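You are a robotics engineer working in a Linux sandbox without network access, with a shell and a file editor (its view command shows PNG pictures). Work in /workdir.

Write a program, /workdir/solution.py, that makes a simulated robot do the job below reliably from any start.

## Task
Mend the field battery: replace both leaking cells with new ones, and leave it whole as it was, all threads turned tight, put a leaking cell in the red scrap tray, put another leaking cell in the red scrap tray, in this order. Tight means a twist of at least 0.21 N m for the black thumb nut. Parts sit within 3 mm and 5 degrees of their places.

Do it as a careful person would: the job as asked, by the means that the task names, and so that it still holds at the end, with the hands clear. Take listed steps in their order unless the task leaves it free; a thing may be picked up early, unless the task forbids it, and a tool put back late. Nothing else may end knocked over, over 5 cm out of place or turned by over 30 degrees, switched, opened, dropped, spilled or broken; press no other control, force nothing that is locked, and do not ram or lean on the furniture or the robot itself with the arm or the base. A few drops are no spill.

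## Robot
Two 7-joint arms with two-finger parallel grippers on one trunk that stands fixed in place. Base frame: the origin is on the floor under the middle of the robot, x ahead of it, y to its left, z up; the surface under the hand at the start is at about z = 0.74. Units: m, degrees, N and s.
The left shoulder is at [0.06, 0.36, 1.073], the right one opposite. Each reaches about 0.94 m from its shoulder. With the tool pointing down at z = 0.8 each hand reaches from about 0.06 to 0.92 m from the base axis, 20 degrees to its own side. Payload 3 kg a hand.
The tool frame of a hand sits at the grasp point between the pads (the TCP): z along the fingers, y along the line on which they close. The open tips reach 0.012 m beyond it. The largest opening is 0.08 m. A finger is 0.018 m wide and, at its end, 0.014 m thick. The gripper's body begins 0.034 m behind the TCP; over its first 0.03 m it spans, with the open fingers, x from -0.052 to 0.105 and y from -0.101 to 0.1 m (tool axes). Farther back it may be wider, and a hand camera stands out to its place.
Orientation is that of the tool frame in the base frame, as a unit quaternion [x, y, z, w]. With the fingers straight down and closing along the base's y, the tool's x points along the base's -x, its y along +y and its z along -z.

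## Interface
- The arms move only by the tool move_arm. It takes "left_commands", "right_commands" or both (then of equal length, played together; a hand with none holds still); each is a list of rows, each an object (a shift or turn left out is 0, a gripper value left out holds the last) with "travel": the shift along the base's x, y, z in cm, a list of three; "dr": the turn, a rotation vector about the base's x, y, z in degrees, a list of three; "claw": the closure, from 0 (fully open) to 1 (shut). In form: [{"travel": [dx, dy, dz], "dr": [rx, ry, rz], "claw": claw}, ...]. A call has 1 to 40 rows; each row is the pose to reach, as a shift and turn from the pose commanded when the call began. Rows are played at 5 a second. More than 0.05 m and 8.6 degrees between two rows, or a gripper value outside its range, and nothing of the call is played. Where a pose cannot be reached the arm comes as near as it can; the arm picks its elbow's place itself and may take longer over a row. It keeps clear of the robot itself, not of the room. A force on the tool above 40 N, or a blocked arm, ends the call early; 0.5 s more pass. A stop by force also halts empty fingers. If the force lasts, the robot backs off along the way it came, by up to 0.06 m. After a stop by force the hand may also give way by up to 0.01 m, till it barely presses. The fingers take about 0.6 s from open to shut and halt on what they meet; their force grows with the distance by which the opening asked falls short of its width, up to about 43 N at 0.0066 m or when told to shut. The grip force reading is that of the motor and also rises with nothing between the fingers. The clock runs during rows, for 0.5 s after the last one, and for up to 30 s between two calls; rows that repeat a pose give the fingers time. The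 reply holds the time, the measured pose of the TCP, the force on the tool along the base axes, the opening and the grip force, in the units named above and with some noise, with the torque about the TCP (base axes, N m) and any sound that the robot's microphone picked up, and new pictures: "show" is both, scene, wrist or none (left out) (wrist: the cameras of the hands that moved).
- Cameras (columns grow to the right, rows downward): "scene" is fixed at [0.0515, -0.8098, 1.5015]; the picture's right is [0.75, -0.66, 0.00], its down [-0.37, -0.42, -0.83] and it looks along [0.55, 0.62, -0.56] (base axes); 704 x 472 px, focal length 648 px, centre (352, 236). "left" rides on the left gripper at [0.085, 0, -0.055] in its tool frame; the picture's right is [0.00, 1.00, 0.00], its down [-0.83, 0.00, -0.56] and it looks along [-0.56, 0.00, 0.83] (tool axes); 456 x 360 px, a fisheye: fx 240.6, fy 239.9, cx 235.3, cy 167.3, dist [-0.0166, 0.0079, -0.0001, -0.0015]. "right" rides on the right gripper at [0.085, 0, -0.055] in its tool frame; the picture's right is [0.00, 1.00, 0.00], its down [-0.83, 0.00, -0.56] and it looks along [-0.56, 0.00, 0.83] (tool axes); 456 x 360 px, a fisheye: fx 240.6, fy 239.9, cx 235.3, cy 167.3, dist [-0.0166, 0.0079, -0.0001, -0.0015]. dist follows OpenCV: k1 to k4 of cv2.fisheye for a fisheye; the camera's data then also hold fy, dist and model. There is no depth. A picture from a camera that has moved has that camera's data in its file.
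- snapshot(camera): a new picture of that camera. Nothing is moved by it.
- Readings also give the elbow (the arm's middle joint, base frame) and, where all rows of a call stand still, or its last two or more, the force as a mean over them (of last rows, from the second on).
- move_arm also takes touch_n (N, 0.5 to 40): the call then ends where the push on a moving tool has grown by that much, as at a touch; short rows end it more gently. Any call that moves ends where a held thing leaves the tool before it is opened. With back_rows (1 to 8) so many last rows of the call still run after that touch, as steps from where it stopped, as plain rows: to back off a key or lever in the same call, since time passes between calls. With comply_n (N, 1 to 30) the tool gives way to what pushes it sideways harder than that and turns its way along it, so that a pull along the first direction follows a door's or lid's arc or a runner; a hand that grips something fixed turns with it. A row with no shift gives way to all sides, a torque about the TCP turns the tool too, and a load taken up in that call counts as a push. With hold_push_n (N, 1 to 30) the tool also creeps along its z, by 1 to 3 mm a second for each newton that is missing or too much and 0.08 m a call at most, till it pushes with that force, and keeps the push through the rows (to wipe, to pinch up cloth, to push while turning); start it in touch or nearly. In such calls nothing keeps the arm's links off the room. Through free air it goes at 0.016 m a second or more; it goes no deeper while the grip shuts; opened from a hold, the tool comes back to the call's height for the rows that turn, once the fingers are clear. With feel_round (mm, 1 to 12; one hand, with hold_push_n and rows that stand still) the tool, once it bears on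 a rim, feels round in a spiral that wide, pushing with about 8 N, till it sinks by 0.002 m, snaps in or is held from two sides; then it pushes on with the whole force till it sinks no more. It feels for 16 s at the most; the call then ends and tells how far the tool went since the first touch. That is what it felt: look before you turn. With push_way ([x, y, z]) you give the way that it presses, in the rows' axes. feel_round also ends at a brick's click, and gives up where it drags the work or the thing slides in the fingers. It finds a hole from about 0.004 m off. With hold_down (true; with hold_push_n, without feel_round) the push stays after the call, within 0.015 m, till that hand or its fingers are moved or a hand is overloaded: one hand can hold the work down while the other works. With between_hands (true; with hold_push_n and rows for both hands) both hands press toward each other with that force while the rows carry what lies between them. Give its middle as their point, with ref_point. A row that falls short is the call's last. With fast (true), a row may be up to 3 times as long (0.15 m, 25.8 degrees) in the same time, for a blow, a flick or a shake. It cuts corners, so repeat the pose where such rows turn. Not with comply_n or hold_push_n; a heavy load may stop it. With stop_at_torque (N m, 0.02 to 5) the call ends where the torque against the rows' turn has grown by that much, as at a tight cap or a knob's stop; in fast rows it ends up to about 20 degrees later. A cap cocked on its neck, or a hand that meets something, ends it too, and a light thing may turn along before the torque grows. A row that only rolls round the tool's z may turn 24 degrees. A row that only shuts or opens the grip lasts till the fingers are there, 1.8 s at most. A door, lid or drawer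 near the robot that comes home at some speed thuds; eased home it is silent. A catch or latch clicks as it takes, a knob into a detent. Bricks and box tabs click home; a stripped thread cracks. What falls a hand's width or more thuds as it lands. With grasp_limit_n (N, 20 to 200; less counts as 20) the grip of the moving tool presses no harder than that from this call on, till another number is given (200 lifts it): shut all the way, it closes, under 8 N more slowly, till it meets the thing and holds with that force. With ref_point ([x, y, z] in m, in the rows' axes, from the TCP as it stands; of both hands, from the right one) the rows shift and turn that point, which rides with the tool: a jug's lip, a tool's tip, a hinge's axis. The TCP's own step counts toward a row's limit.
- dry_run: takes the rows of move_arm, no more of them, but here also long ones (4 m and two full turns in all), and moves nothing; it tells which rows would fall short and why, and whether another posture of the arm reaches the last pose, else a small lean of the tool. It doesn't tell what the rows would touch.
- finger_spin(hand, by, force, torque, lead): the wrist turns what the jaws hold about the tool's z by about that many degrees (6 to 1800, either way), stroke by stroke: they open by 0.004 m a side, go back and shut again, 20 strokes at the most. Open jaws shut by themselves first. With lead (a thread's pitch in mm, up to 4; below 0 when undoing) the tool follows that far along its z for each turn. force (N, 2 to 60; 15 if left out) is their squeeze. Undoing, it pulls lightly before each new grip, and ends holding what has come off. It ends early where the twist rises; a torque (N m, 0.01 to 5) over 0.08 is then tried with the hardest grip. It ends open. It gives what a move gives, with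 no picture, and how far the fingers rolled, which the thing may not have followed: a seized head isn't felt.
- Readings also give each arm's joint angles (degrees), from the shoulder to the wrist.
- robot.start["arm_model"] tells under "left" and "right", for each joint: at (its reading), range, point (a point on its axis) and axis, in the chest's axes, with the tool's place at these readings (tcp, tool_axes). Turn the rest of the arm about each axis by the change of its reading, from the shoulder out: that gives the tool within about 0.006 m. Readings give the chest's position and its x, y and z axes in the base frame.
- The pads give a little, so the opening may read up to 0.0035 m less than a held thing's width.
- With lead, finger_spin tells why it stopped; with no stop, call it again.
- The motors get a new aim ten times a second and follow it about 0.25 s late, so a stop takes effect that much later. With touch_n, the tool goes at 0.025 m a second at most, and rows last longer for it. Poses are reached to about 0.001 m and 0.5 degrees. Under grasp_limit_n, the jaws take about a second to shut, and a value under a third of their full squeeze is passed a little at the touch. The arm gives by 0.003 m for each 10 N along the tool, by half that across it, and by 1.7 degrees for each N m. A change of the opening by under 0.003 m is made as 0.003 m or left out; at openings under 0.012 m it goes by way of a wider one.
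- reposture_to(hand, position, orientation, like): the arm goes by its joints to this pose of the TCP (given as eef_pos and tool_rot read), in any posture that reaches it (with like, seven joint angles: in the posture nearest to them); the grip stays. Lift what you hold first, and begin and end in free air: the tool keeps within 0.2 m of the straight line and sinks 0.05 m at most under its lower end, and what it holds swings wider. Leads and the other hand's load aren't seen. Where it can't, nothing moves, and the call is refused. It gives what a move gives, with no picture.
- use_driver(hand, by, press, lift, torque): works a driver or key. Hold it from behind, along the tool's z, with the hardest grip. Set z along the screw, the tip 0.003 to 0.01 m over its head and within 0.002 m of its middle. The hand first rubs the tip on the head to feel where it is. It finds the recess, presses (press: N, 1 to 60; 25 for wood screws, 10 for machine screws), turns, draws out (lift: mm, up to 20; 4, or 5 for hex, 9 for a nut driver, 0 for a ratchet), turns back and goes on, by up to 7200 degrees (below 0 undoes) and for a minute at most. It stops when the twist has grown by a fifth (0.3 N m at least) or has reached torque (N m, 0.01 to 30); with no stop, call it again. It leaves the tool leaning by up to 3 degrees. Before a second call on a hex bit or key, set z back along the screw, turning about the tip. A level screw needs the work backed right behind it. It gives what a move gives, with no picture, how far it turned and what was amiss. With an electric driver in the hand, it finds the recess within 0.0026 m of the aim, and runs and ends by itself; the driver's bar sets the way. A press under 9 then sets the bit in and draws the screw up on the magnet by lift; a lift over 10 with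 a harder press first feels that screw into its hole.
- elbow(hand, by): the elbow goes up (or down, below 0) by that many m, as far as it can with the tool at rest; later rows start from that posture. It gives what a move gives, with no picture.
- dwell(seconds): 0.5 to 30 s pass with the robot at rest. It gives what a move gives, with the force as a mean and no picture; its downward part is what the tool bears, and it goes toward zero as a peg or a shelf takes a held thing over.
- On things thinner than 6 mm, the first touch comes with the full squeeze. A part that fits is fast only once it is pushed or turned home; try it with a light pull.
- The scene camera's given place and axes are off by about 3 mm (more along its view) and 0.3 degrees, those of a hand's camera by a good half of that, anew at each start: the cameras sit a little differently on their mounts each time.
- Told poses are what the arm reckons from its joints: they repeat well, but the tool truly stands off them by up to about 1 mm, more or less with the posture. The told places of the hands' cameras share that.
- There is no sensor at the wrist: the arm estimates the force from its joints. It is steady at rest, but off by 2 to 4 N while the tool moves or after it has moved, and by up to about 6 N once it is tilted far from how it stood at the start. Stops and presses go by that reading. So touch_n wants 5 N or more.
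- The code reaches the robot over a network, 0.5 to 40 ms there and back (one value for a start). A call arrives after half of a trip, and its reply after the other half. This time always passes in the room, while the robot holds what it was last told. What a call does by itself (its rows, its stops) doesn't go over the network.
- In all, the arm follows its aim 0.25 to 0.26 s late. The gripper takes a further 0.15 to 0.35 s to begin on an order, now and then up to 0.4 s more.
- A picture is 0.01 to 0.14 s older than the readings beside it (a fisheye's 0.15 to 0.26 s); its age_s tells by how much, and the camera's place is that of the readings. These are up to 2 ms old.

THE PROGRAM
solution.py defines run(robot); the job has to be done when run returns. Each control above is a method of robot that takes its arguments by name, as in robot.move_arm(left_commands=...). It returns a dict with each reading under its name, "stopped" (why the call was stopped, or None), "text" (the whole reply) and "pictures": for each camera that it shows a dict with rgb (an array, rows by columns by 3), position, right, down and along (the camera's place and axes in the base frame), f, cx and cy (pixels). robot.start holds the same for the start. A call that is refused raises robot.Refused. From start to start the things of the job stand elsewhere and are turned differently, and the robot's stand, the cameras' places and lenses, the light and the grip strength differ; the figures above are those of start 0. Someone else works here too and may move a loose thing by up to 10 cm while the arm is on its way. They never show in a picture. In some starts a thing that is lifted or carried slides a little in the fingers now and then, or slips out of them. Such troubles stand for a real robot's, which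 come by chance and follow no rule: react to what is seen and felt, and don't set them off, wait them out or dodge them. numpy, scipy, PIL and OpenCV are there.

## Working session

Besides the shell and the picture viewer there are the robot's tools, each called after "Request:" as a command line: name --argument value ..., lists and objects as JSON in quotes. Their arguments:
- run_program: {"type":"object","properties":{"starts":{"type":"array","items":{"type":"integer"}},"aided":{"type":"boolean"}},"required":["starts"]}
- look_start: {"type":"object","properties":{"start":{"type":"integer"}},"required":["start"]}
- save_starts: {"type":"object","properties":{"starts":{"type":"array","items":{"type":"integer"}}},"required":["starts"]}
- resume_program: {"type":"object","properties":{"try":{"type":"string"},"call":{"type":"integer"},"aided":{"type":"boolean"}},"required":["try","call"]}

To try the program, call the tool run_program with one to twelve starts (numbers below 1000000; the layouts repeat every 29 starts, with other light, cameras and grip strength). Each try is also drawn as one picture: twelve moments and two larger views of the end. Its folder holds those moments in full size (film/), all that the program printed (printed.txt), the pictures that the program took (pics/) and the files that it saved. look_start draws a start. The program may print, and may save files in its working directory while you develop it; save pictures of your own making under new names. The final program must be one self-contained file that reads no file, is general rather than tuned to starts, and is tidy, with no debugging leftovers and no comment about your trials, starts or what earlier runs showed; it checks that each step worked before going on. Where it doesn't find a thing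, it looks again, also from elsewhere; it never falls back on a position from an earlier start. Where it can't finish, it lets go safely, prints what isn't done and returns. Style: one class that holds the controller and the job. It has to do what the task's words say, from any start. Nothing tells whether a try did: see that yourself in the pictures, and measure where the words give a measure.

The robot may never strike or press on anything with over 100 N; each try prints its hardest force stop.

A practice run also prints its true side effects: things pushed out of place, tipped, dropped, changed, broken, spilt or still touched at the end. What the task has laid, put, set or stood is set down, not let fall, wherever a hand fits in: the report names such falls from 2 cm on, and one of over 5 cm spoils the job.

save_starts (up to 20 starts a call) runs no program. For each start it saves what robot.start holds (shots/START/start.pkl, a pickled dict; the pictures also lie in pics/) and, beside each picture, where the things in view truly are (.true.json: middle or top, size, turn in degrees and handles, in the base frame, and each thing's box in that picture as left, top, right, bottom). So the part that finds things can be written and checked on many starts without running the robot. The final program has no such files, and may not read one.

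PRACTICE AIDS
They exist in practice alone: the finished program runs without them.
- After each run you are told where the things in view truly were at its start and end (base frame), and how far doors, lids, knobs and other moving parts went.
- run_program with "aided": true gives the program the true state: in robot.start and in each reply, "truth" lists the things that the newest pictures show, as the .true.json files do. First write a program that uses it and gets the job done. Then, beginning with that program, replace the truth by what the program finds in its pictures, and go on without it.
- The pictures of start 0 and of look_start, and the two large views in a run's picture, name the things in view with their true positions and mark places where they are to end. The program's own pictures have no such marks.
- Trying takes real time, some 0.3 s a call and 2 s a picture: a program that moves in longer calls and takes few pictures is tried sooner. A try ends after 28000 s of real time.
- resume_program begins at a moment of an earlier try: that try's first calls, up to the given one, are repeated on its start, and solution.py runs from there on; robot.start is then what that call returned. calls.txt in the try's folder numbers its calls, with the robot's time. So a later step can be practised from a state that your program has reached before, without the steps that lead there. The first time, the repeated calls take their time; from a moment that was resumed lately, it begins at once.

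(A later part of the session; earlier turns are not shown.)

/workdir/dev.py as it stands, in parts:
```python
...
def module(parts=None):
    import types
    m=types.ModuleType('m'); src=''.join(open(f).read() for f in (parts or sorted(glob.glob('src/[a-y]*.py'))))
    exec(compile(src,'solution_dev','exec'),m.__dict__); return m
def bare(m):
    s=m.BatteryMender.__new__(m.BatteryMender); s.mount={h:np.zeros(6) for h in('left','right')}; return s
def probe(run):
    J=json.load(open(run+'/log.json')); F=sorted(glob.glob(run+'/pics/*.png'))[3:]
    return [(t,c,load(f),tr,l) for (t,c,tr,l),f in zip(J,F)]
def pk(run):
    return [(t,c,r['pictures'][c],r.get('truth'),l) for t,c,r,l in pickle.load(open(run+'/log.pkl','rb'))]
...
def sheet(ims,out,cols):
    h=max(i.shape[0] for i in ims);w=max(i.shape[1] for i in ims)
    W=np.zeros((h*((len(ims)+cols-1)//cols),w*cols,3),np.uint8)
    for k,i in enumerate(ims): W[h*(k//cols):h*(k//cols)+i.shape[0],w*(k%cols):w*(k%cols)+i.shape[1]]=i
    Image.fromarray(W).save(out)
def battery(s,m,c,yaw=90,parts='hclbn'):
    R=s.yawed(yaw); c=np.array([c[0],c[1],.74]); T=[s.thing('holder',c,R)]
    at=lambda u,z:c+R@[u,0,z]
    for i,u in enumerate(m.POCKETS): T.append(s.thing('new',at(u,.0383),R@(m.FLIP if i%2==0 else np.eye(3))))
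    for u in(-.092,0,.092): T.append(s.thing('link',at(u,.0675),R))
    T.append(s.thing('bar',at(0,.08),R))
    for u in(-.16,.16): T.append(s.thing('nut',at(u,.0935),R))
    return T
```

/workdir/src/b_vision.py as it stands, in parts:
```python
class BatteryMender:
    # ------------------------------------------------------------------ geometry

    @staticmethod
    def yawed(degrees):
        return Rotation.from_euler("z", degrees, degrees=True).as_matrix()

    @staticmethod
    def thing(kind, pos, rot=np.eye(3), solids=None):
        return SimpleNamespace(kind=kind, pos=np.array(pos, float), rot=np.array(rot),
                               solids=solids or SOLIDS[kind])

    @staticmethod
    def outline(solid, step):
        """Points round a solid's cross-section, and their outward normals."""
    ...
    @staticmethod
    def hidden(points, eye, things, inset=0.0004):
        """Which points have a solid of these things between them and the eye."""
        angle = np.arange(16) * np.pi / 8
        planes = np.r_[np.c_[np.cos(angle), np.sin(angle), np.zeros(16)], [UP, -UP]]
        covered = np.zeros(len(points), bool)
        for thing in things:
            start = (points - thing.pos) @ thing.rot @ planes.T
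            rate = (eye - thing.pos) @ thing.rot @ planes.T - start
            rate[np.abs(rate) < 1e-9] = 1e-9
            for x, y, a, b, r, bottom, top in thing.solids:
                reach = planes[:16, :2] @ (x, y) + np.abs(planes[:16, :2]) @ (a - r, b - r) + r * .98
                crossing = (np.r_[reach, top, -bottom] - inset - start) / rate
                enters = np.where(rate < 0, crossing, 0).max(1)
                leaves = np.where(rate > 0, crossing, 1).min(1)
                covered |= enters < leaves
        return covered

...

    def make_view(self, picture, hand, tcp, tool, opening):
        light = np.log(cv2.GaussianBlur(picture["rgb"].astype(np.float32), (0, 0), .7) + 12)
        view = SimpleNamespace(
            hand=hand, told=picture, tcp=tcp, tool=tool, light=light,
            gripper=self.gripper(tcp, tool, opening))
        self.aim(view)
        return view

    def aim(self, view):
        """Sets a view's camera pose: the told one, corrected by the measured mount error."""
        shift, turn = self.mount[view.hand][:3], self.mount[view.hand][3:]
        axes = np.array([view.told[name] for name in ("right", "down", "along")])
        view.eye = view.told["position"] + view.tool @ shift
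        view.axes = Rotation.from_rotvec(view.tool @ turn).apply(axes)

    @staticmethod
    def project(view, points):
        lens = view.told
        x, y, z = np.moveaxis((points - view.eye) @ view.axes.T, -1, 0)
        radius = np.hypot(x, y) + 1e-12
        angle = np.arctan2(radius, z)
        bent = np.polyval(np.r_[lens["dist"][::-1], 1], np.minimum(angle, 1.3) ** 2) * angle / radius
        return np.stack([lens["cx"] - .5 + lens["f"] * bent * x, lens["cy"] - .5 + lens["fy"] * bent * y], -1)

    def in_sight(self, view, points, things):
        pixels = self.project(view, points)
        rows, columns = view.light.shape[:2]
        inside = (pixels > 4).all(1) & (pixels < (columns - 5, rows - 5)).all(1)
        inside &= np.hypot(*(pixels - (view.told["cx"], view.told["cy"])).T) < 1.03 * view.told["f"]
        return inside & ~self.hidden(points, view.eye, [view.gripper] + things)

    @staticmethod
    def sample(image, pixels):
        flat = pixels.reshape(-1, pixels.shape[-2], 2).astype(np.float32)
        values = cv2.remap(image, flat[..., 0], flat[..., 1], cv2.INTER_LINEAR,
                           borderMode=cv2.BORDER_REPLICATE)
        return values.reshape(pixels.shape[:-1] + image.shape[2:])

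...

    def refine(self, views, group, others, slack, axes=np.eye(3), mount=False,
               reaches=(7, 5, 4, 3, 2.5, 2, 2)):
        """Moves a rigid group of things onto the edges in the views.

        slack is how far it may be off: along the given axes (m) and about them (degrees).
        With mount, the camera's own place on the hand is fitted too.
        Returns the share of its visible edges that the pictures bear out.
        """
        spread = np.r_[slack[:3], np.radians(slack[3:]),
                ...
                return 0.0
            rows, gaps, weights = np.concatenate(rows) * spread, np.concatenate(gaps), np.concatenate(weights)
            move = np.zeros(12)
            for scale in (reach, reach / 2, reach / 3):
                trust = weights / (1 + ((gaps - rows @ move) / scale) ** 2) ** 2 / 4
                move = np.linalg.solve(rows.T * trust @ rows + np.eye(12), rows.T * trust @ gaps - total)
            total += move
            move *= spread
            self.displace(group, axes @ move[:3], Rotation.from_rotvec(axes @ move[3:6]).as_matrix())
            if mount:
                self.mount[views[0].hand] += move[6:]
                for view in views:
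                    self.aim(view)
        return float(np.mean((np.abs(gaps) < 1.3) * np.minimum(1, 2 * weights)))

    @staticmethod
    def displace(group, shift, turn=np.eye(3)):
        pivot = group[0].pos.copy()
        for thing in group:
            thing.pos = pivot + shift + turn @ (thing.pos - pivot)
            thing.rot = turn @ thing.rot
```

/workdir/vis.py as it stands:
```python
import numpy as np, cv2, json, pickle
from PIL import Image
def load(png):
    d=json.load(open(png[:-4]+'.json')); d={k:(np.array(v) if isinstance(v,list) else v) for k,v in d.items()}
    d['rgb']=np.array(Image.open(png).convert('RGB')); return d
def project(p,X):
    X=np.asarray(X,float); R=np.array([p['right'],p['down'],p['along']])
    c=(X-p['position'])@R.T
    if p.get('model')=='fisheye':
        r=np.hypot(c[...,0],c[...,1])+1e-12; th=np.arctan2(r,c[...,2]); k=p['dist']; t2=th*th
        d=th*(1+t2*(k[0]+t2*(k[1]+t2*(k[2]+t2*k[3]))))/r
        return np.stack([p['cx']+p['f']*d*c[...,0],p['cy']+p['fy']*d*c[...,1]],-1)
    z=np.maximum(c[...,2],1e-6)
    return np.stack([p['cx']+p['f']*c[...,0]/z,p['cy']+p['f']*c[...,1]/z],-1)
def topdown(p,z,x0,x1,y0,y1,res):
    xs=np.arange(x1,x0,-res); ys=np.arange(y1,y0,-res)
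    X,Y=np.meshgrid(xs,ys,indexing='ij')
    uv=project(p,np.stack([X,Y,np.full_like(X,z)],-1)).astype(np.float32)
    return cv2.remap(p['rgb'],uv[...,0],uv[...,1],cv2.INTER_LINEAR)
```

View /workdir/v/a.png

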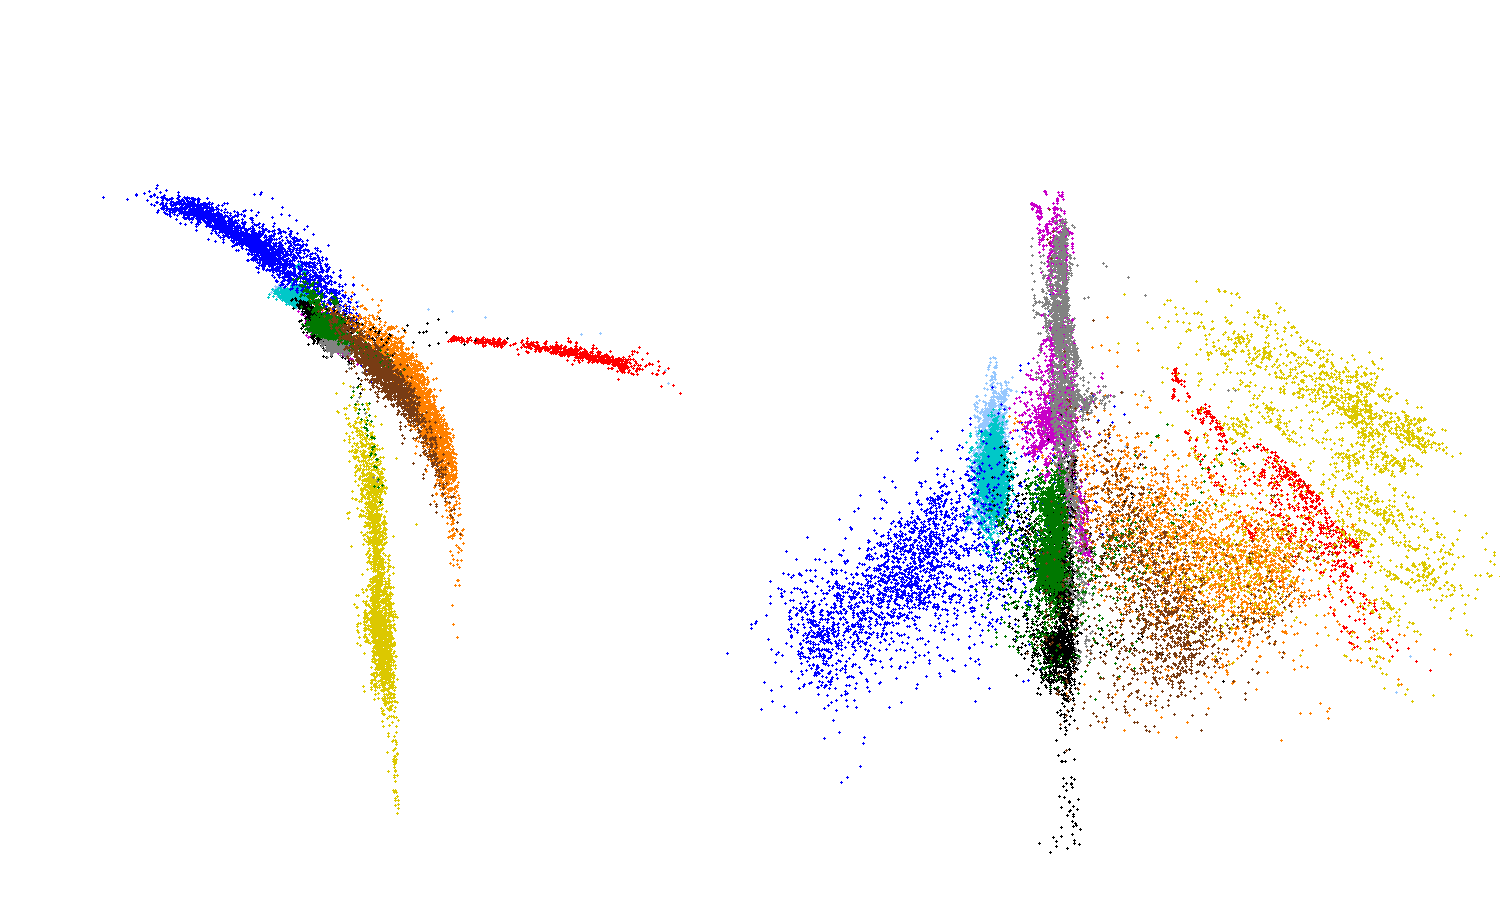

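```bash
cd /workdir && cat > src/a_head.py <<'E'
"""Mends the field battery: swaps its two leaking cells for new ones and scraps them."""
from types import SimpleNamespace

import cv2
import numpy as np
from scipy import ndimage
from scipy.spatial.transform import Rotation

BENCH = 0.74
UP = np.array([0.0, 0.0, 1.0])
LEVEL = np.eye(3)
FLIPPED = np.diag([1.0, -1.0, -1.0])
ON_SIDE = np.array([[1.0, 0.0, 0.0], [0.0, 0.0, -1.0], [0.0, 1.0, 0.0]])
TOOL_DOWN = np.diag([-1.0, 1.0, -1.0])
SIDES = {"left": 1, "right": -1}

# A solid is an upright prism in its thing's own frame:
# (x, y, half length, half width, corner radius, bottom, top). A cell's z points to its plus end.
STUDS = (-.16, .16)
LINKS = (-.092, 0, .092)
POCKETS = (-.115, -.069, -.023, .023, .069, .115)
CELL = [(0, 0, .0163, .0163, .0163, -.0298, .0292)]
SOLIDS = {
    "new cell": CELL,
    "leaking cell": CELL,
    "nut": [(0, 0, .0145, .0145, .0145, -.0073, .0075)],
    "link": [(0, 0, .0452, .0212, .0125, -.0063, .0063),
             (0, 0, .0085, .0085, .0085, .0065, .027),
             (0, 0, .0067, .0067, .0067, .029, .0295)],
    "bar": [(0, 0, .175, .0149, .007, -.0058, .0058)],
    "holder": [(0, 0, .18, .028, .006, .003, .0324)]
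              + [(x, 0, .004, .004, .004, .032, .094) for x in STUDS]
              + [(x, 0, .003, .003, .003, .094, .098) for x in STUDS],
    "tray": [(0, 0, .065, .055, .008, -.019, .02)],
}
# A mark is a circle on a face: (x, z, radius, the side it faces).
MARKS = {
    "nut": [(0, side * .0075, .0042, side) for side in (-1, 1)],
    "link": [(x, .0065, .003, 1) for x in (-.023, .023)],
    "bar": [(x, side * .006, radius, side) for side in (-1, 1)
            for radius, places in ((.0055, STUDS), (.0103, LINKS)) for x in places],
    "holder": [(x, .0324, radius, 1) for x in POCKETS for radius in (.0185, .0225)],
}
# The ways a thing can lie on the bench: (orientation, height of its origin, headings to try).
ANY_WAY, HALF_WAY = range(0, 360, 15), range(0, 180, 10)
CELL_RESTS = [(LEVEL, .0305, [0]), (FLIPPED, .0305, [0]), (ON_SIDE, .0165, ANY_WAY)]
RESTS = {
    "new cell": CELL_RESTS + [(LEVEL, .0365, [0]), (FLIPPED, .0365, [0])],
    "leaking cell": [CELL_RESTS[0], (ON_SIDE, .0165, HALF_WAY)],
    "nut": [(LEVEL, .0075, [0]), (ON_SIDE, .015, HALF_WAY)],
    "link": [(LEVEL, .0065, HALF_WAY), (ON_SIDE, .021, ANY_WAY)],
    "bar": [(LEVEL, .006, range(0, 180, 3))],
    "holder": [(LEVEL, 0, range(0, 180, 4))],
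    "tray": [(LEVEL, .02, HALF_WAY)],
}

# Colour classes of a pixel, as bits.
BARE, BLUE, GREY, DARK, WARM, YELLOW, RED = (1 << bit for bit in range(7))
PAINT = {"new cell": BLUE, "leaking cell": WARM, "nut": DARK, "link": YELLOW, "bar": GREY,
         "holder": DARK | GREY | BLUE | WARM, "tray": RED}

# The bench is mapped on this grid of points.
GRID_STEP = 0.008
GRID = np.stack(np.meshgrid(np.arange(.16, 1.05, GRID_STEP), np.arange(-.8, .8, GRID_STEP), BENCH,
                            indexing="ij"), -1)[:, :, 0]


E
python3 - <<'E'
s=open('/workdir/src/b_vision.py').read()
a=s.index('    def make_view'); b=s.index('    def aim(self')
s=s[:a]+'''    def make_view(self, picture, hand, tcp, tool, opening):
        light = np.log(cv2.GaussianBlur(picture["rgb"].astype(np.float32), (0, 0), .7) + 12)
        view = SimpleNamespace(hand=hand, told=picture, tool=tool, light=light,
                               gripper=self.gripper(tcp, tool, opening))
        self.aim(view)
        view.colours = self.classify(view)
        return view

    def classify(self, view):
        """Each pixel's colour classes, judged against the bench's colour in the same picture."""
        spots = GRID[::3, ::3][self.bare[::3, ::3]]
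        spots = spots[self.in_sight(view, spots, self.things)]
        seen = self.sample(view.light, self.project(view, spots)) if len(spots) > 20 \\
            else view.light[::8, ::8].reshape(-1, 3)
        hues = seen[:, (0, 2)] - seen[:, 1:2]
        bench = np.median(seen, 0)
        for share in (60, 50, 40):
            apart = np.linalg.norm(hues - (bench[[0, 2]] - bench[1]), axis=1)
            bench = seen[apart <= np.percentile(apart, share)].mean(0)
        light = cv2.GaussianBlur(view.light, (0, 0), .8) - bench
        red, blue = light[..., 0] - light[..., 1], light[..., 2] - light[..., 1]
        bare = np.hypot(red, blue) < .085
        grey = ~bare & (np.hypot(red - .16, blue + .16) < .14)
        yellow = (red > .15) & (blue < -.5) & (-blue > 2.2 * red - .1)
        crimson = (red > .6) & (-blue < .45 * red + .05)
        warm = (red > .25) & (blue < -.2) & ~yellow & ~crimson
        dark = (light.mean(-1) < -.3) & grey | (light.mean(-1) < -.9) & (np.hypot(red, blue) < .3)
        return (BARE * bare + BLUE * ((blue > .11) & (red < .12)) + GREY * grey + DARK * dark
                + WARM * warm + YELLOW * yellow + RED * crimson).astype(np.uint8)

    def colours_at(self, view, points):
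        rows, columns = view.colours.shape
        pixels = np.rint(self.project(view, points)).astype(int)
        return view.colours[pixels[..., 1].clip(0, rows - 1), pixels[..., 0].clip(0, columns - 1)]

'''+s[b:]
s=s.replace('rot=np.eye(3), solids','rot=LEVEL, solids').replace('axes=np.eye(3)','axes=LEVEL').replace('turn=np.eye(3)','turn=LEVEL')
s=s.replace('''        return inside & ~self.hidden(points, view.eye, [view.gripper] + things)''','''        inside[inside] = ~self.hidden(points[inside], view.eye, [view.gripper] + things, inset)
        return inside''').replace('def in_sight(self, view, points, things):','def in_sight(self, view, points, things, inset=0.0004):').replace('def hidden(points, eye, things, inset=0.0004)','def hidden(points, eye, things, inset)')
s=s.replace('''    @staticmethod
    def hidden(''','''    def surface(self, thing, step):
        """Points all over a thing, their outward normals and the colour classes due there."""
        points, normals = [], []
        for solid in thing.solids:
            x, y, a, b, r, bottom, top = solid
            xy, out = self.outline(solid, step)
            levels = int(np.ceil((top - bottom) / step))
            for z in bottom + (np.arange(levels) + .5) / levels * (top - bottom):
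                points.append(np.c_[xy, np.full(len(xy), z)])
                normals.append(np.c_[out, np.zeros(len(xy))])
            face = np.mgrid[-a + step / 4:a:step, -b + step / 4:b:step].reshape(2, -1).T
            face -= face.mean(0)
            face = face[np.linalg.norm(np.maximum(np.abs(face) - (a - r, b - r), 0), axis=1) <= r] + (x, y)
            for z, side in ((bottom, -1), (top, 1)):
                points.append(np.c_[face, np.full(len(face), z)])
                normals.append(np.tile(side * UP, (len(face), 1)))
        points, normals = np.concatenate(points), np.concatenate(normals)
        paint = np.full(len(points), PAINT[thing.kind])
        if thing.kind == "new cell":
            paint[points[:, 2] > .011] = WARM
            paint[normals[:, 2] != 0] = GREY
        elif thing.kind == "leaking cell":
            paint[normals[:, 2] != 0] |= GREY
        return points @ thing.rot.T + thing.pos, normals @ thing.rot.T, paint

    @staticmethod
    def hidden(''')
s+='''    # ------------------------------------------------------------------ finding things by colour

    def likeness(self, views, group, others, shifts=np.zeros((1, 3))):
        """For each shift of a group, the share of its visible surface that has the right colour."""
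        size = max(solid[2] for solid in group[0].solids)
        points, normals, paint = map(np.concatenate, zip(*(
            self.surface(thing, np.clip(size / 5, .005, .012)) for thing in group)))
        hits, total = np.zeros(len(shifts)), 0.0
        for view in views:
            rays = view.eye - points
            area = (rays * normals).sum(1) / np.linalg.norm(rays, axis=1)
            index = np.flatnonzero(area > .2)
            index = index[::1 + len(index) // 250]
            index = index[self.in_sight(view, points[index], group + others)]
            colours = self.colours_at(view, points[index] + shifts[:, None])
            hits += (colours & paint[index] > 0) @ area[index]
            total += area[index].sum()
        return hits / max(total, 8)

    def blobs(self, views, colour, height, others, within):
        """Middles of the patches of a colour at a height over the bench, the largest first."""
        points = GRID[within] + height * UP
        hits, looks = np.zeros((2,) + within.shape)
        for view in views:
            beyond = view.eye + (points - view.eye) * (BENCH - view.eye[2]) / (BENCH + height - view.eye[2])
            seen = self.in_sight(view, beyond, others, inset=-.003)
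            looks[within] += seen
            hits[within] += seen & (self.colours_at(view, points) & colour > 0)
        patches = hits > .45 * looks
        labels, count = ndimage.label(ndimage.binary_dilation(patches, iterations=1 + 2 * (colour == YELLOW)))
        found = [GRID[(labels == k + 1) & patches] for k in range(count)]
        return [patch.mean(0) for patch in sorted(found, key=len, reverse=True) if len(patch) > 2]

    def search(self, views, group, within):
        """Looks for a group all over the bench and moves it to where it is. Tells whether it was found."""
        lead = group[0]
        others = [thing for thing in self.things if not any(thing is part for part in group)]
        colour, height = (YELLOW, .07) if lead.kind == "holder" else (PAINT[lead.kind], RESTS[lead.kind][0][1])
        span = .06 if lead.kind in ("holder", "bar") else .025
        shifts = np.mgrid[-6:7, -6:7, 0:1].reshape(3, -1).T * span / 6

        def put(pos, rot):
            self.displace(group, pos - lead.pos, rot @ lead.rot.T)

        was, guesses = (lead.pos, lead.rot), []
        for middle in self.blobs(views, colour, height, others, within)[:6]:
            near = sorted(views, key=lambda view: np.linalg.norm(view.eye - middle))[:4]
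            for rest, rise, headings in RESTS[lead.kind]:
                tried = []
                for heading in headings:
                    put(middle + rise * UP, self.yawed(heading) @ rest)
                    shares = self.likeness(near, group, others, shifts)
                    best = shifts[shares > shares.max() - .02].mean(0)
                    tried.append((shares.max(), lead.pos + best, lead.rot, near))
                guesses.append(max(tried, key=lambda guess: guess[0]))
        checked = [(LEAST_PROOF, *was)]
        for _, pos, rot, near in sorted(guesses, key=lambda guess: -guess[0])[:7]:
            put(pos, rot)
            checked.append((self.proof(near, group, self.slack(lead, .006, 8)), lead.pos, lead.rot))
        proof, pos, rot = max(checked, key=lambda guess: guess[0])
        put(pos, rot)
        return proof > LEAST_PROOF

    def proof(self, views, group, slack, axes=LEVEL):
        """Fits a group to the views and tells how well both its edges and its colours agree."""
        others = [thing for thing in self.things if not any(thing is part for part in group)]
        lead = group[0]
        if lead.kind == "new cell" and lead.pos[2] - BENCH > .034 and lead is not self.held:
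            socket = [(0, 0, .03, .03, .03, 0, .032)]
            others.append(self.thing("socket", (*lead.pos[:2], BENCH), solids=socket))
        return self.refine(views, group, others, slack, axes) * self.likeness(views, group, others)[0]

    @staticmethod
    def slack(thing, shift, turn, rise=0.0):
        """How far a thing that rests on something may be off."""
        round_from_above = thing.solids[0][2] == thing.solids[0][4] and abs(thing.rot[2, 2]) > .9
        return np.array([shift, shift, rise, 0, 0, 0 if round_from_above else turn])

    def map_bench(self, views):
        """Marks where the views show bare bench."""
        points = GRID.reshape(-1, 3)
        for view in views:
            bare = self.in_sight(view, points, []) & (self.colours_at(view, points) & BARE > 0)
            self.bare |= ndimage.binary_opening(bare.reshape(self.bare.shape), iterations=2)

'''
open('/workdir/src/b_vision.py','w').write(s)
h=open('/workdir/src/a_head.py').read()
h=h.replace('\n# The bench is mapped','LEAST_PROOF = 0.3\n\n# The bench is mapped'); open('/workdir/src/a_head.py','w').write(h)
d=open('/workdir/dev.py').read()
d=d.replace("for h in('left','right')}; return s","for h in('left','right')}; s.things=[]; s.held=None; G=m.GRID; s.bare=(abs(G[...,0]-.55)<.2)&(abs(G[...,1])<.55); return s").replace("s.thing('new',","s.thing('new cell',")
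d+='''
def paint(v):
    im=np.zeros(v.colours.shape+(3,),np.uint8)
    for bit,c in((1,(150,200,255)),(2,(0,0,255)),(4,(170,170,170)),(8,(70,70,70)),(16,(200,100,0)),(32,(255,240,0)),(64,(255,0,0))): im[v.colours&bit>0]=c
    return im
'''
open('/workdir/dev.py','w').write(d)
E
cat > t4.py <<'E'
from dev import *
m=module(); ims=[]
for run,ks in(('015_start0',(0,1,10)),('016_start7',(0,1,10)),('016_start11',(1,4,11))):
    s=bare(m); E=probe('runs/'+run)
    for k in ks: v=view(s,E[k]); ims.append(paint(v))
for run,ks in(('008',(7,9,19)),('009',(1,6,11))):
    s=bare(m); E=pk(f'runs/{run}_start2')
    for k in ks: v=view(s,E[k]); ims.append(paint(v))
sheet(ims,'v/a.png',4)
E
python3 t4.py
```

```text
(no output)
```

View /workdir/v/a.png

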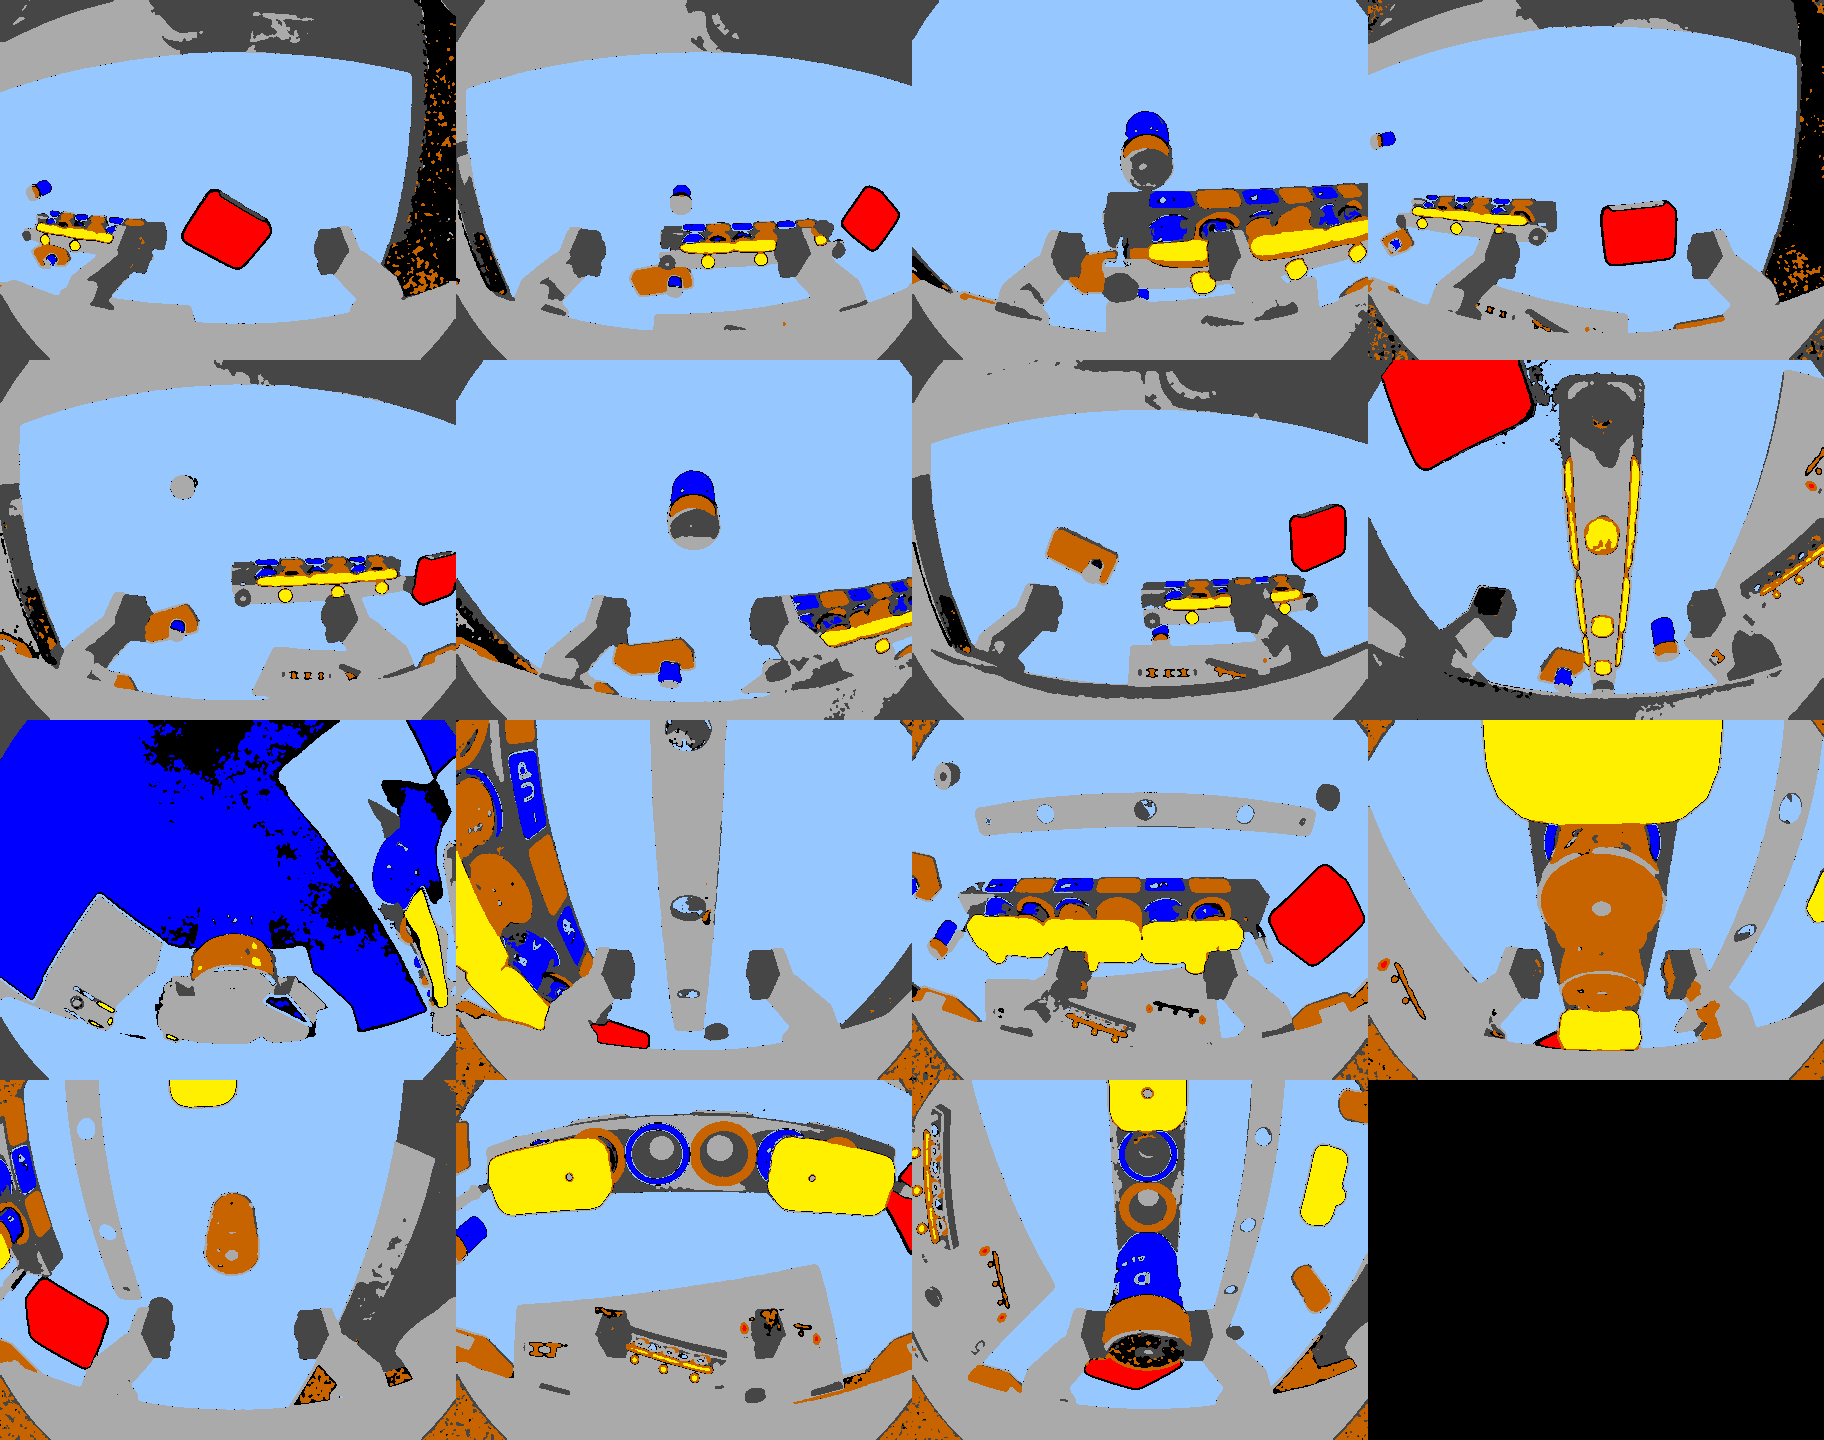

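```bash
cd /workdir && python3 - <<'E'
s=open('/workdir/src/b_vision.py').read()
a=s.index('        spots = GRID[::3'); b=s.index('        light = cv2.GaussianBlur(view.light, (0, 0), .8)')
s=s[:a]+'''        if view.hand in self.bench_hue:
            seen = view.light[:2 * len(view.light) // 3:5, ::5].reshape(-1, 3)
            hue = self.bench_hue[view.hand]
        else:
            spots = GRID[(np.abs(GRID[..., :2] - (.55, 0)) < (.2, .55)).all(-1)]
            seen = self.sample(view.light, self.project(view, spots[self.in_sight(view, spots, [])]))
            hue = np.median(seen[:, (0, 2)] - seen[:, 1:2], 0)
        hues = seen[:, (0, 2)] - seen[:, 1:2]
        for _ in range(3):
            apart = np.linalg.norm(hues - hue, axis=1)
            alike = apart <= max(.07, np.percentile(apart, 2))
            hue = hues[alike].mean(0)
        self.bench_hue.setdefault(view.hand, hue)
        bench = np.median(seen[alike, 1]) + np.array([hue[0], 0, hue[1]])
'''+s[b:]
a=s.index('        hits, looks = np.zeros'); b=s.index('        labels, count')
s=s[:a]+'''        painted, bare = np.zeros((2,) + within.shape, bool)
        for view in views:
            beyond = view.eye + (points - view.eye) * (BENCH - view.eye[2]) / (BENCH + height - view.eye[2])
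            colours = self.colours_at(view, points)
            painted[within] |= self.in_sight(view, beyond, others, inset=-.003) & (colours & colour > 0)
            bare[within] |= self.in_sight(view, points, []) & (colours & BARE > 0)
        patches = painted & ~bare
'''+s[b:]
open('/workdir/src/b_vision.py','w').write(s)
d=open('/workdir/dev.py').read()
d=d.replace("s.held=None;","s.held=None; s.bench_hue={};"); open('/workdir/dev.py','w').write(d)
E
cat > t5.py <<'E'
from dev import *
import time,sys
m=module()
for run in sorted(glob.glob('runs/01[56]_*')):
    s=bare(m); E=probe(run); k=int(run.split('start')[1]); S=pickle.load(open(f'shots/{k}/start.pkl','rb'))
    V=[view(s,e) for e in E[:2]]+[view(s,('',h,S['pictures'][h],0,S)) for h in('left','right')]
    T={(t['name'],tuple(t['centre'])):t for e in E[:10] for t in e[3]}.values()
    c=[t for t in T if t['name']=='clamp bar'][0]['centre']
    t0=time.time(); s.bare[:]=False; s.map_bench(V)
    W=m.ndimage.binary_closing(np.pad(s.bare,20),iterations=14)[20:-20,20:-20]
    B=battery(s,m,[0,0]); ok=s.search(V,B,W); s.things+=B
    print(run[5:],ok,np.round((B[0].pos-c)[:2]*1000,1),round(np.degrees(np.arctan2(B[0].rot[1,0],B[0].rot[0,0]))%180-90,1),round(s.proof(V,B,np.zeros(6)),2),round(time.time()-t0,1),end=' | ')
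    for kind,name in(('tray','red scrap tray'),('new cell','blue dry cell'),('new cell','blue dry cell'),('new cell','blue dry cell')):
        t0=time.time(); x=s.thing(kind,[0,0,0]); ok=s.search(V,[x],W)
        if not ok: print(kind,'none',round(time.time()-t0,1),end=' | '); continue
        s.things.append(x); t=min([t for t in T if t['name']==name],key=lambda t:np.linalg.norm(t['centre']-x.pos))
        print(kind[:4],np.round((x.pos-t['centre'])*1000).astype(int),(round(np.degrees(np.arctan2(x.rot[1,0],x.rot[0,0]))-t['yaw']+90)%180-90) if kind=='tray' else (round(x.rot[2,2]),t['tilt']),round(s.proof(V,[x],np.zeros(6)),2),round(time.time()-t0,1),end=' | ')
    print()
E
python3 t5.py
```

```text
Traceback (most recent call last):
  File "/workdir/t5.py", line 7, in <module>
    T={(t['name'],tuple(t['centre'])):t for e in E[:10] for t in e[3]}.values()
                        ~^^^^^^^^^^
KeyError: 'centre'
```

```bash
cd /workdir && sed -i "s/for t in e\[3\]}.values()/for t in e[3] if 'centre' in t}.values()/" t5.py && python3 t5.py
```

```text
Traceback (most recent call last):
  File "/workdir/t5.py", line 11, in <module>
    B=battery(s,m,[0,0]); ok=s.search(V,B,W); s.things+=B
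  File "/workdir/dev.py", line 39, in battery
    for i,u in enumerate(m.POCKETS): T.append(s.thing('new cell',at(u,.0383),R@(m.FLIP if i%2==0 else np.eye(3))))
                                                                                ^^^^^^
AttributeError: module 'm' has no attribute 'FLIP'
```

```bash
cd /workdir && sed -i "s/m.FLIP /m.FLIPPED /" dev.py && python3 t5.py
```

```text
015_start0 True [0.1 0.5] 0.1 0.51 2.3 | tray [-4 -1  0] 2 0.48 0.7 | new  [-2  0  7] (0, 0) 0.0 1.1 | new cell none 0.3 | new cell none 0.3 | 
015_start1 True [-0.6 -1.7] 0.1 0.53 2.4 | tray [-3  0  0] 5 0.55 0.6 | new cell none 0.9 | new cell none 0.9 | new cell none 0.9 | 
015_start3 True [-1.4 -0.3] 0.1 0.53 2.4 | Traceback (most recent call last):
  File "/workdir/t5.py", line 16, in <module>
    s.things.append(x); t=min([t for t in T if t['name']==name],key=lambda t:np.linalg.norm(t['centre']-x.pos))
                          ~~~^^^^^^^^^^^^^^^^^^^^^^^^^^^^^^^^^^^^^^^^^^^^^^^^^^^^^^^^^^^^^^^^^^^^^^^^^^^^^^^^^^
ValueError: min() iterable argument is empty
```

```bash
cd /workdir && python3 - <<'E'
s=open('/workdir/src/b_vision.py').read()
s=s.replace('''
        def put(pos, rot):
            self.displace(group, pos - lead.pos, rot @ lead.rot.T)

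''','')
s=s.replace('put(middle + rise * UP,','self.put(group, middle + rise * UP,').replace('            put(pos, rot)','            self.put(group, pos, rot)').replace('        put(pos, rot)','        self.put(group, pos, rot)')
a=s.index('    @staticmethod\n    def displace'); b=s.index('    # ------------------------------------------------------------------ finding')
s=s[:a]+'''    @staticmethod
    def put(group, pos, rot):
        """Gives the first thing of a group this pose; the others go along with it."""
        pivot, turn = group[0].pos, rot @ np.linalg.inv(group[0].rot)
        for thing in group:
            thing.pos, thing.rot = pos + turn @ (thing.pos - pivot), turn @ thing.rot

'''+s[b:]
s=s.replace('''            self.displace(group, axes @ move[:3], Rotation.from_rotvec(axes @ move[3:6]).as_matrix())''','''            turn = Rotation.from_rotvec(axes @ move[3:6]).as_matrix()
            self.put(group, group[0].pos + axes @ move[:3], turn @ group[0].rot)''')
open('/workdir/src/b_vision.py','w').write(s)
t=open('/workdir/t5.py').read()
t=t.replace("for e in E[:10] for t in e[3] if","for L in [e[3] for e in E[:10]]+[json.load(open(f))['things'] for f in glob.glob(f'shots/{k}/pics/*.true.json')] for t in L if").replace("min([t for t in T if t['name']==name],","min([t for t in T if t['name']==name]+[dict(centre=[0,0,0],yaw=0,tilt=0)],")
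open('/workdir/t5.py','w').write(t)
E
python3 t5.py
```

```text
015_start0 True [0.  0.5] 0.1 0.51 2.1 | tray [-4 -1  0] 2 0.48 0.6 | new  [1 1 1] (1, 0) 0.65 1.2 | new  [0 0 1] (-1, 180) 0.49 0.9 | new cell none 0.3 | 
015_start1 True [-0.7 -1.6] 0.1 0.54 2.1 | tray [-3  0  0] 5 0.55 0.5 | new  [-3  1  7] (1, 0) 0.67 1.1 | new  [-1 -1  1] (-1, 180) 0.63 0.8 | new cell none 0.3 | 
015_start3 True [-1.5 -0.3] 0.0 0.54 2.0 | tray [507 183 760] 68 0.54 0.6 | new  [-1  0  1] (-1, 180) 0.72 1.2 | new  [-3  0  1] (1, 0) 0.67 0.9 | new cell none 0.3 | 
015_start4 True [1.1 0.4] -0.0 0.62 2.2 | tray [0 0 0] -2 0.43 0.5 | new  [1 1 1] (-1, 180) 0.8 1.1 | new  [1 0 1] (1, 0) 0.73 0.8 | new cell none 0.2 | 
016_start10 True [-0.   2.3] 0.0 0.65 2.1 | tray [-3  4  0] -1 0.41 0.6 | new  [-1  2  1] (-1, 180) 0.75 1.1 | new  [0 1 1] (1, 0) 0.73 0.8 | new cell none 0.2 | 
016_start11 True [-1.8 -1. ] -0.2 0.55 2.1 | tray [-5  1  0] -1 0.61 0.6 | new  [-1 -1  1] (1, 0) 0.63 1.2 | new  [-2 -1  1] (-1, 180) 0.6 0.8 | new cell none 0.2 | 
016_start12 True [-0.8  2.6] 0.1 0.49 2.1 | tray [-4  6  0] 0 0.54 0.6 | new  [-2  2  1] (-1, 180) 0.57 1.2 | new  [-1  0  1] (1, 0) 0.56 0.9 | new cell none 0.3 | 
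016_start5 True [ 0.1 -0.2] 0.2 0.65 2.1 | tray [0 3 0] 0 0.59 0.6 | new  [0 0 1] (1, 0) 0.77 1.1 | new  [ 1 -1  1] (-1, 180) 0.74 0.9 | new cell none 0.3 | 
016_start6 True [ 1.4 -2.7] 0.0 0.56 2.2 | tray [550 334 760] 17 0.44 0.6 | new  [ 2 -1  1] (1, 0) 0.79 1.4 | new  [ 2 -1  1] (-1, 180) 0.68 1.0 | new cell none 0.3 | 
016_start7 True [2.2 2.8] 0.2 0.53 2.4 | tray [-2  2  0] -1 0.45 0.7 | new  [0 3 6] (1, 0) 0.68 1.4 | new  [1 2 1] (-1, 180) 0.49 1.0 | new cell none 0.3 | 
016_start8 True [ 1.6 -2.1] -0.2 0.62 2.4 | tray [3 3 0] 0 0.64 0.7 | new  [ 3 -3  1] (1, 0) 0.79 1.4 | new  [ 0 -3  1] (-1, 180) 0.64 0.9 | new cell none 0.3 | 
016_start9 True [1.3 1.7] -0.3 0.57 2.4 | tray [2 3 0] 1 0.48 0.7 | new  [0 1 1] (1, 0) 0.65 1.3 | new  [0 1 1] (-1, 180) 0.61 1.0 | new cell none 0.3 | 
```

```bash
cd /workdir && grep -ho '"name": "[^"]*"' shots/*/pics/*.true.json | sort | uniq -c; python3 - <<'E'
import json,glob
for k in (3,6):
    print(k,[t for f in glob.glob(f'/workdir/shots/{k}/pics/*.true.json') for t in json.load(open(f))['things'] if 'scrap' in t['name']][:2])
E
grep -h "spin" runs/00[4-7]*/printed.txt | cut -c1-420 | tail -8; cat runs/015_start1/printed.txt | cut -c1-600
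```

```text
    174 "name": "black thumb nut"
    513 "name": "blue dry cell"
      6 "name": "cell holder"
     87 "name": "cells scrap"
     87 "name": "clamp bar"
      3 "name": "leaflet"
    171 "name": "leaking cell"
     66 "name": "red scrap tray"
     21 "name": "spare cell block"
    261 "name": "yellow cell link"
3 [{'name': 'cells scrap', 'top': [0.508, 0.181, 0.744], 'size': [0.124, 0.104], 'yaw': -116.0}, {'name': 'cells scrap', 'top': [0.508, 0.181, 0.744], 'size': [0.124, 0.104], 'yaw': -116.0}]
6 [{'name': 'cells scrap', 'top': [0.547, 0.334, 0.744], 'size': [0.124, 0.104], 'yaw': 17.0}, {'name': 'cells scrap', 'top': [0.547, 0.334, 0.744], 'size': [0.124, 0.104], 'yaw': 17.0}]
spin r t 31.7 [0.6334, -0.1604, 0.8407] [-179.7, -0.2, 0.0] F [-0.5, 0.1, -0.1] T [-0.08, -0.01, -0.15] w 0.0449 0.1 j7 -140.8  ['fingers rolled: -360.0', 'strokes: 3']
spin r t 94.5 [0.6334, -0.1606, 0.8432] [-179.2, -0.6, 0.5] F [-1.1, -0.6, 1.0] T [0.06, -0.03, -0.17] w 0.0451 0.1 j7 -141.2  ['fingers rolled: -720.0', 'strokes: 5']
spin r t 157.8 [0.6341, -0.1606, 0.8459] [-119.1, -0.0, 1.1] F [0.4, 1.8, 0.2] T [-0.24, 0.21, -0.07] w 0.0451 0.1 j7 -196.2  ['fingers rolled: -780.0', 'strokes: 5']
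spin r t 190.3 [0.6331, -0.1612, 0.8522] [-118.8, 0.1, 0.9] F [1.2, 0.7, -1.5] T [-0.11, 0.21, -0.06] w 0.029 20.2 j7 -196.7 it has come off its thread and is still held ['fingers rolled: -360.0', 'strokes: 3', 'stopped: it has come off its thread and is still held']
spin l 294.2 [0.6349, 0.1626, 0.842] [-38.2, -0.1, 0.2] F [-0.7, -1.1, -1.2] T [0.0, -0.13, 0.03] w 0.0454 0.0 j7 -43.6  ['fingers rolled: -360.0', 'strokes: 4']
spin l 299.2 [0.6346, 0.16, 0.854] [110.0, -0.2, 0.0] F [-0.2, 1.1, -1.8] T [-0.16, -0.18, 0.1] w 0.0294 20.7 j [61, 38, -44, 113, 37, 45, 106] it has come off its thread and is still held ['fingers rolled: -300.0', 'strokes: 2']
 r 43.8 [0.5903, -0.3505, 0.7934] [-0.2, -0.1, 0.1] F [0.1, -1.1, 1.8] T [0.04, -0.16, -0.15] w 0.0328 40.8 j7 3.1 stopped in row 1 (right hand): the force on t 
grip 43.8 [0.0, 0.0, 22.0] 0 0.0328 40.8 | c0 44.7 [0.0, 0.0, 23.0] 0 0.0328 41.0 | c1 46.1 [-0.0, -0.0, 23.0] 0 0.0328 40.4 | c2 49.3 [0.0, 0.0, 23.0] 0 0.0326 40.4 | c3 51.9 [1.0, 0.0, 23.0] 0 0.0326 40.5 | c4 53.7 [0.0, 0.0, 23.0] 0 0.0326 40.4 | c5 55.7 [-0.0, -0.0, 23.0] 0 0.0324 40.0 | c6 57.1 [0.0, 0.0, 23.0] 0 0.0324 40.5 |  r 59.0 [0.3155, -0.0496, 0.7933] [-0.1, -0.1, -0.0] F [0.1, -1.8, 3.3] T [0.02, 0.01, -0.08] w 0.0324 40.2 j7 7.6 stopped in row 6 (right hand): the force on t 
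```

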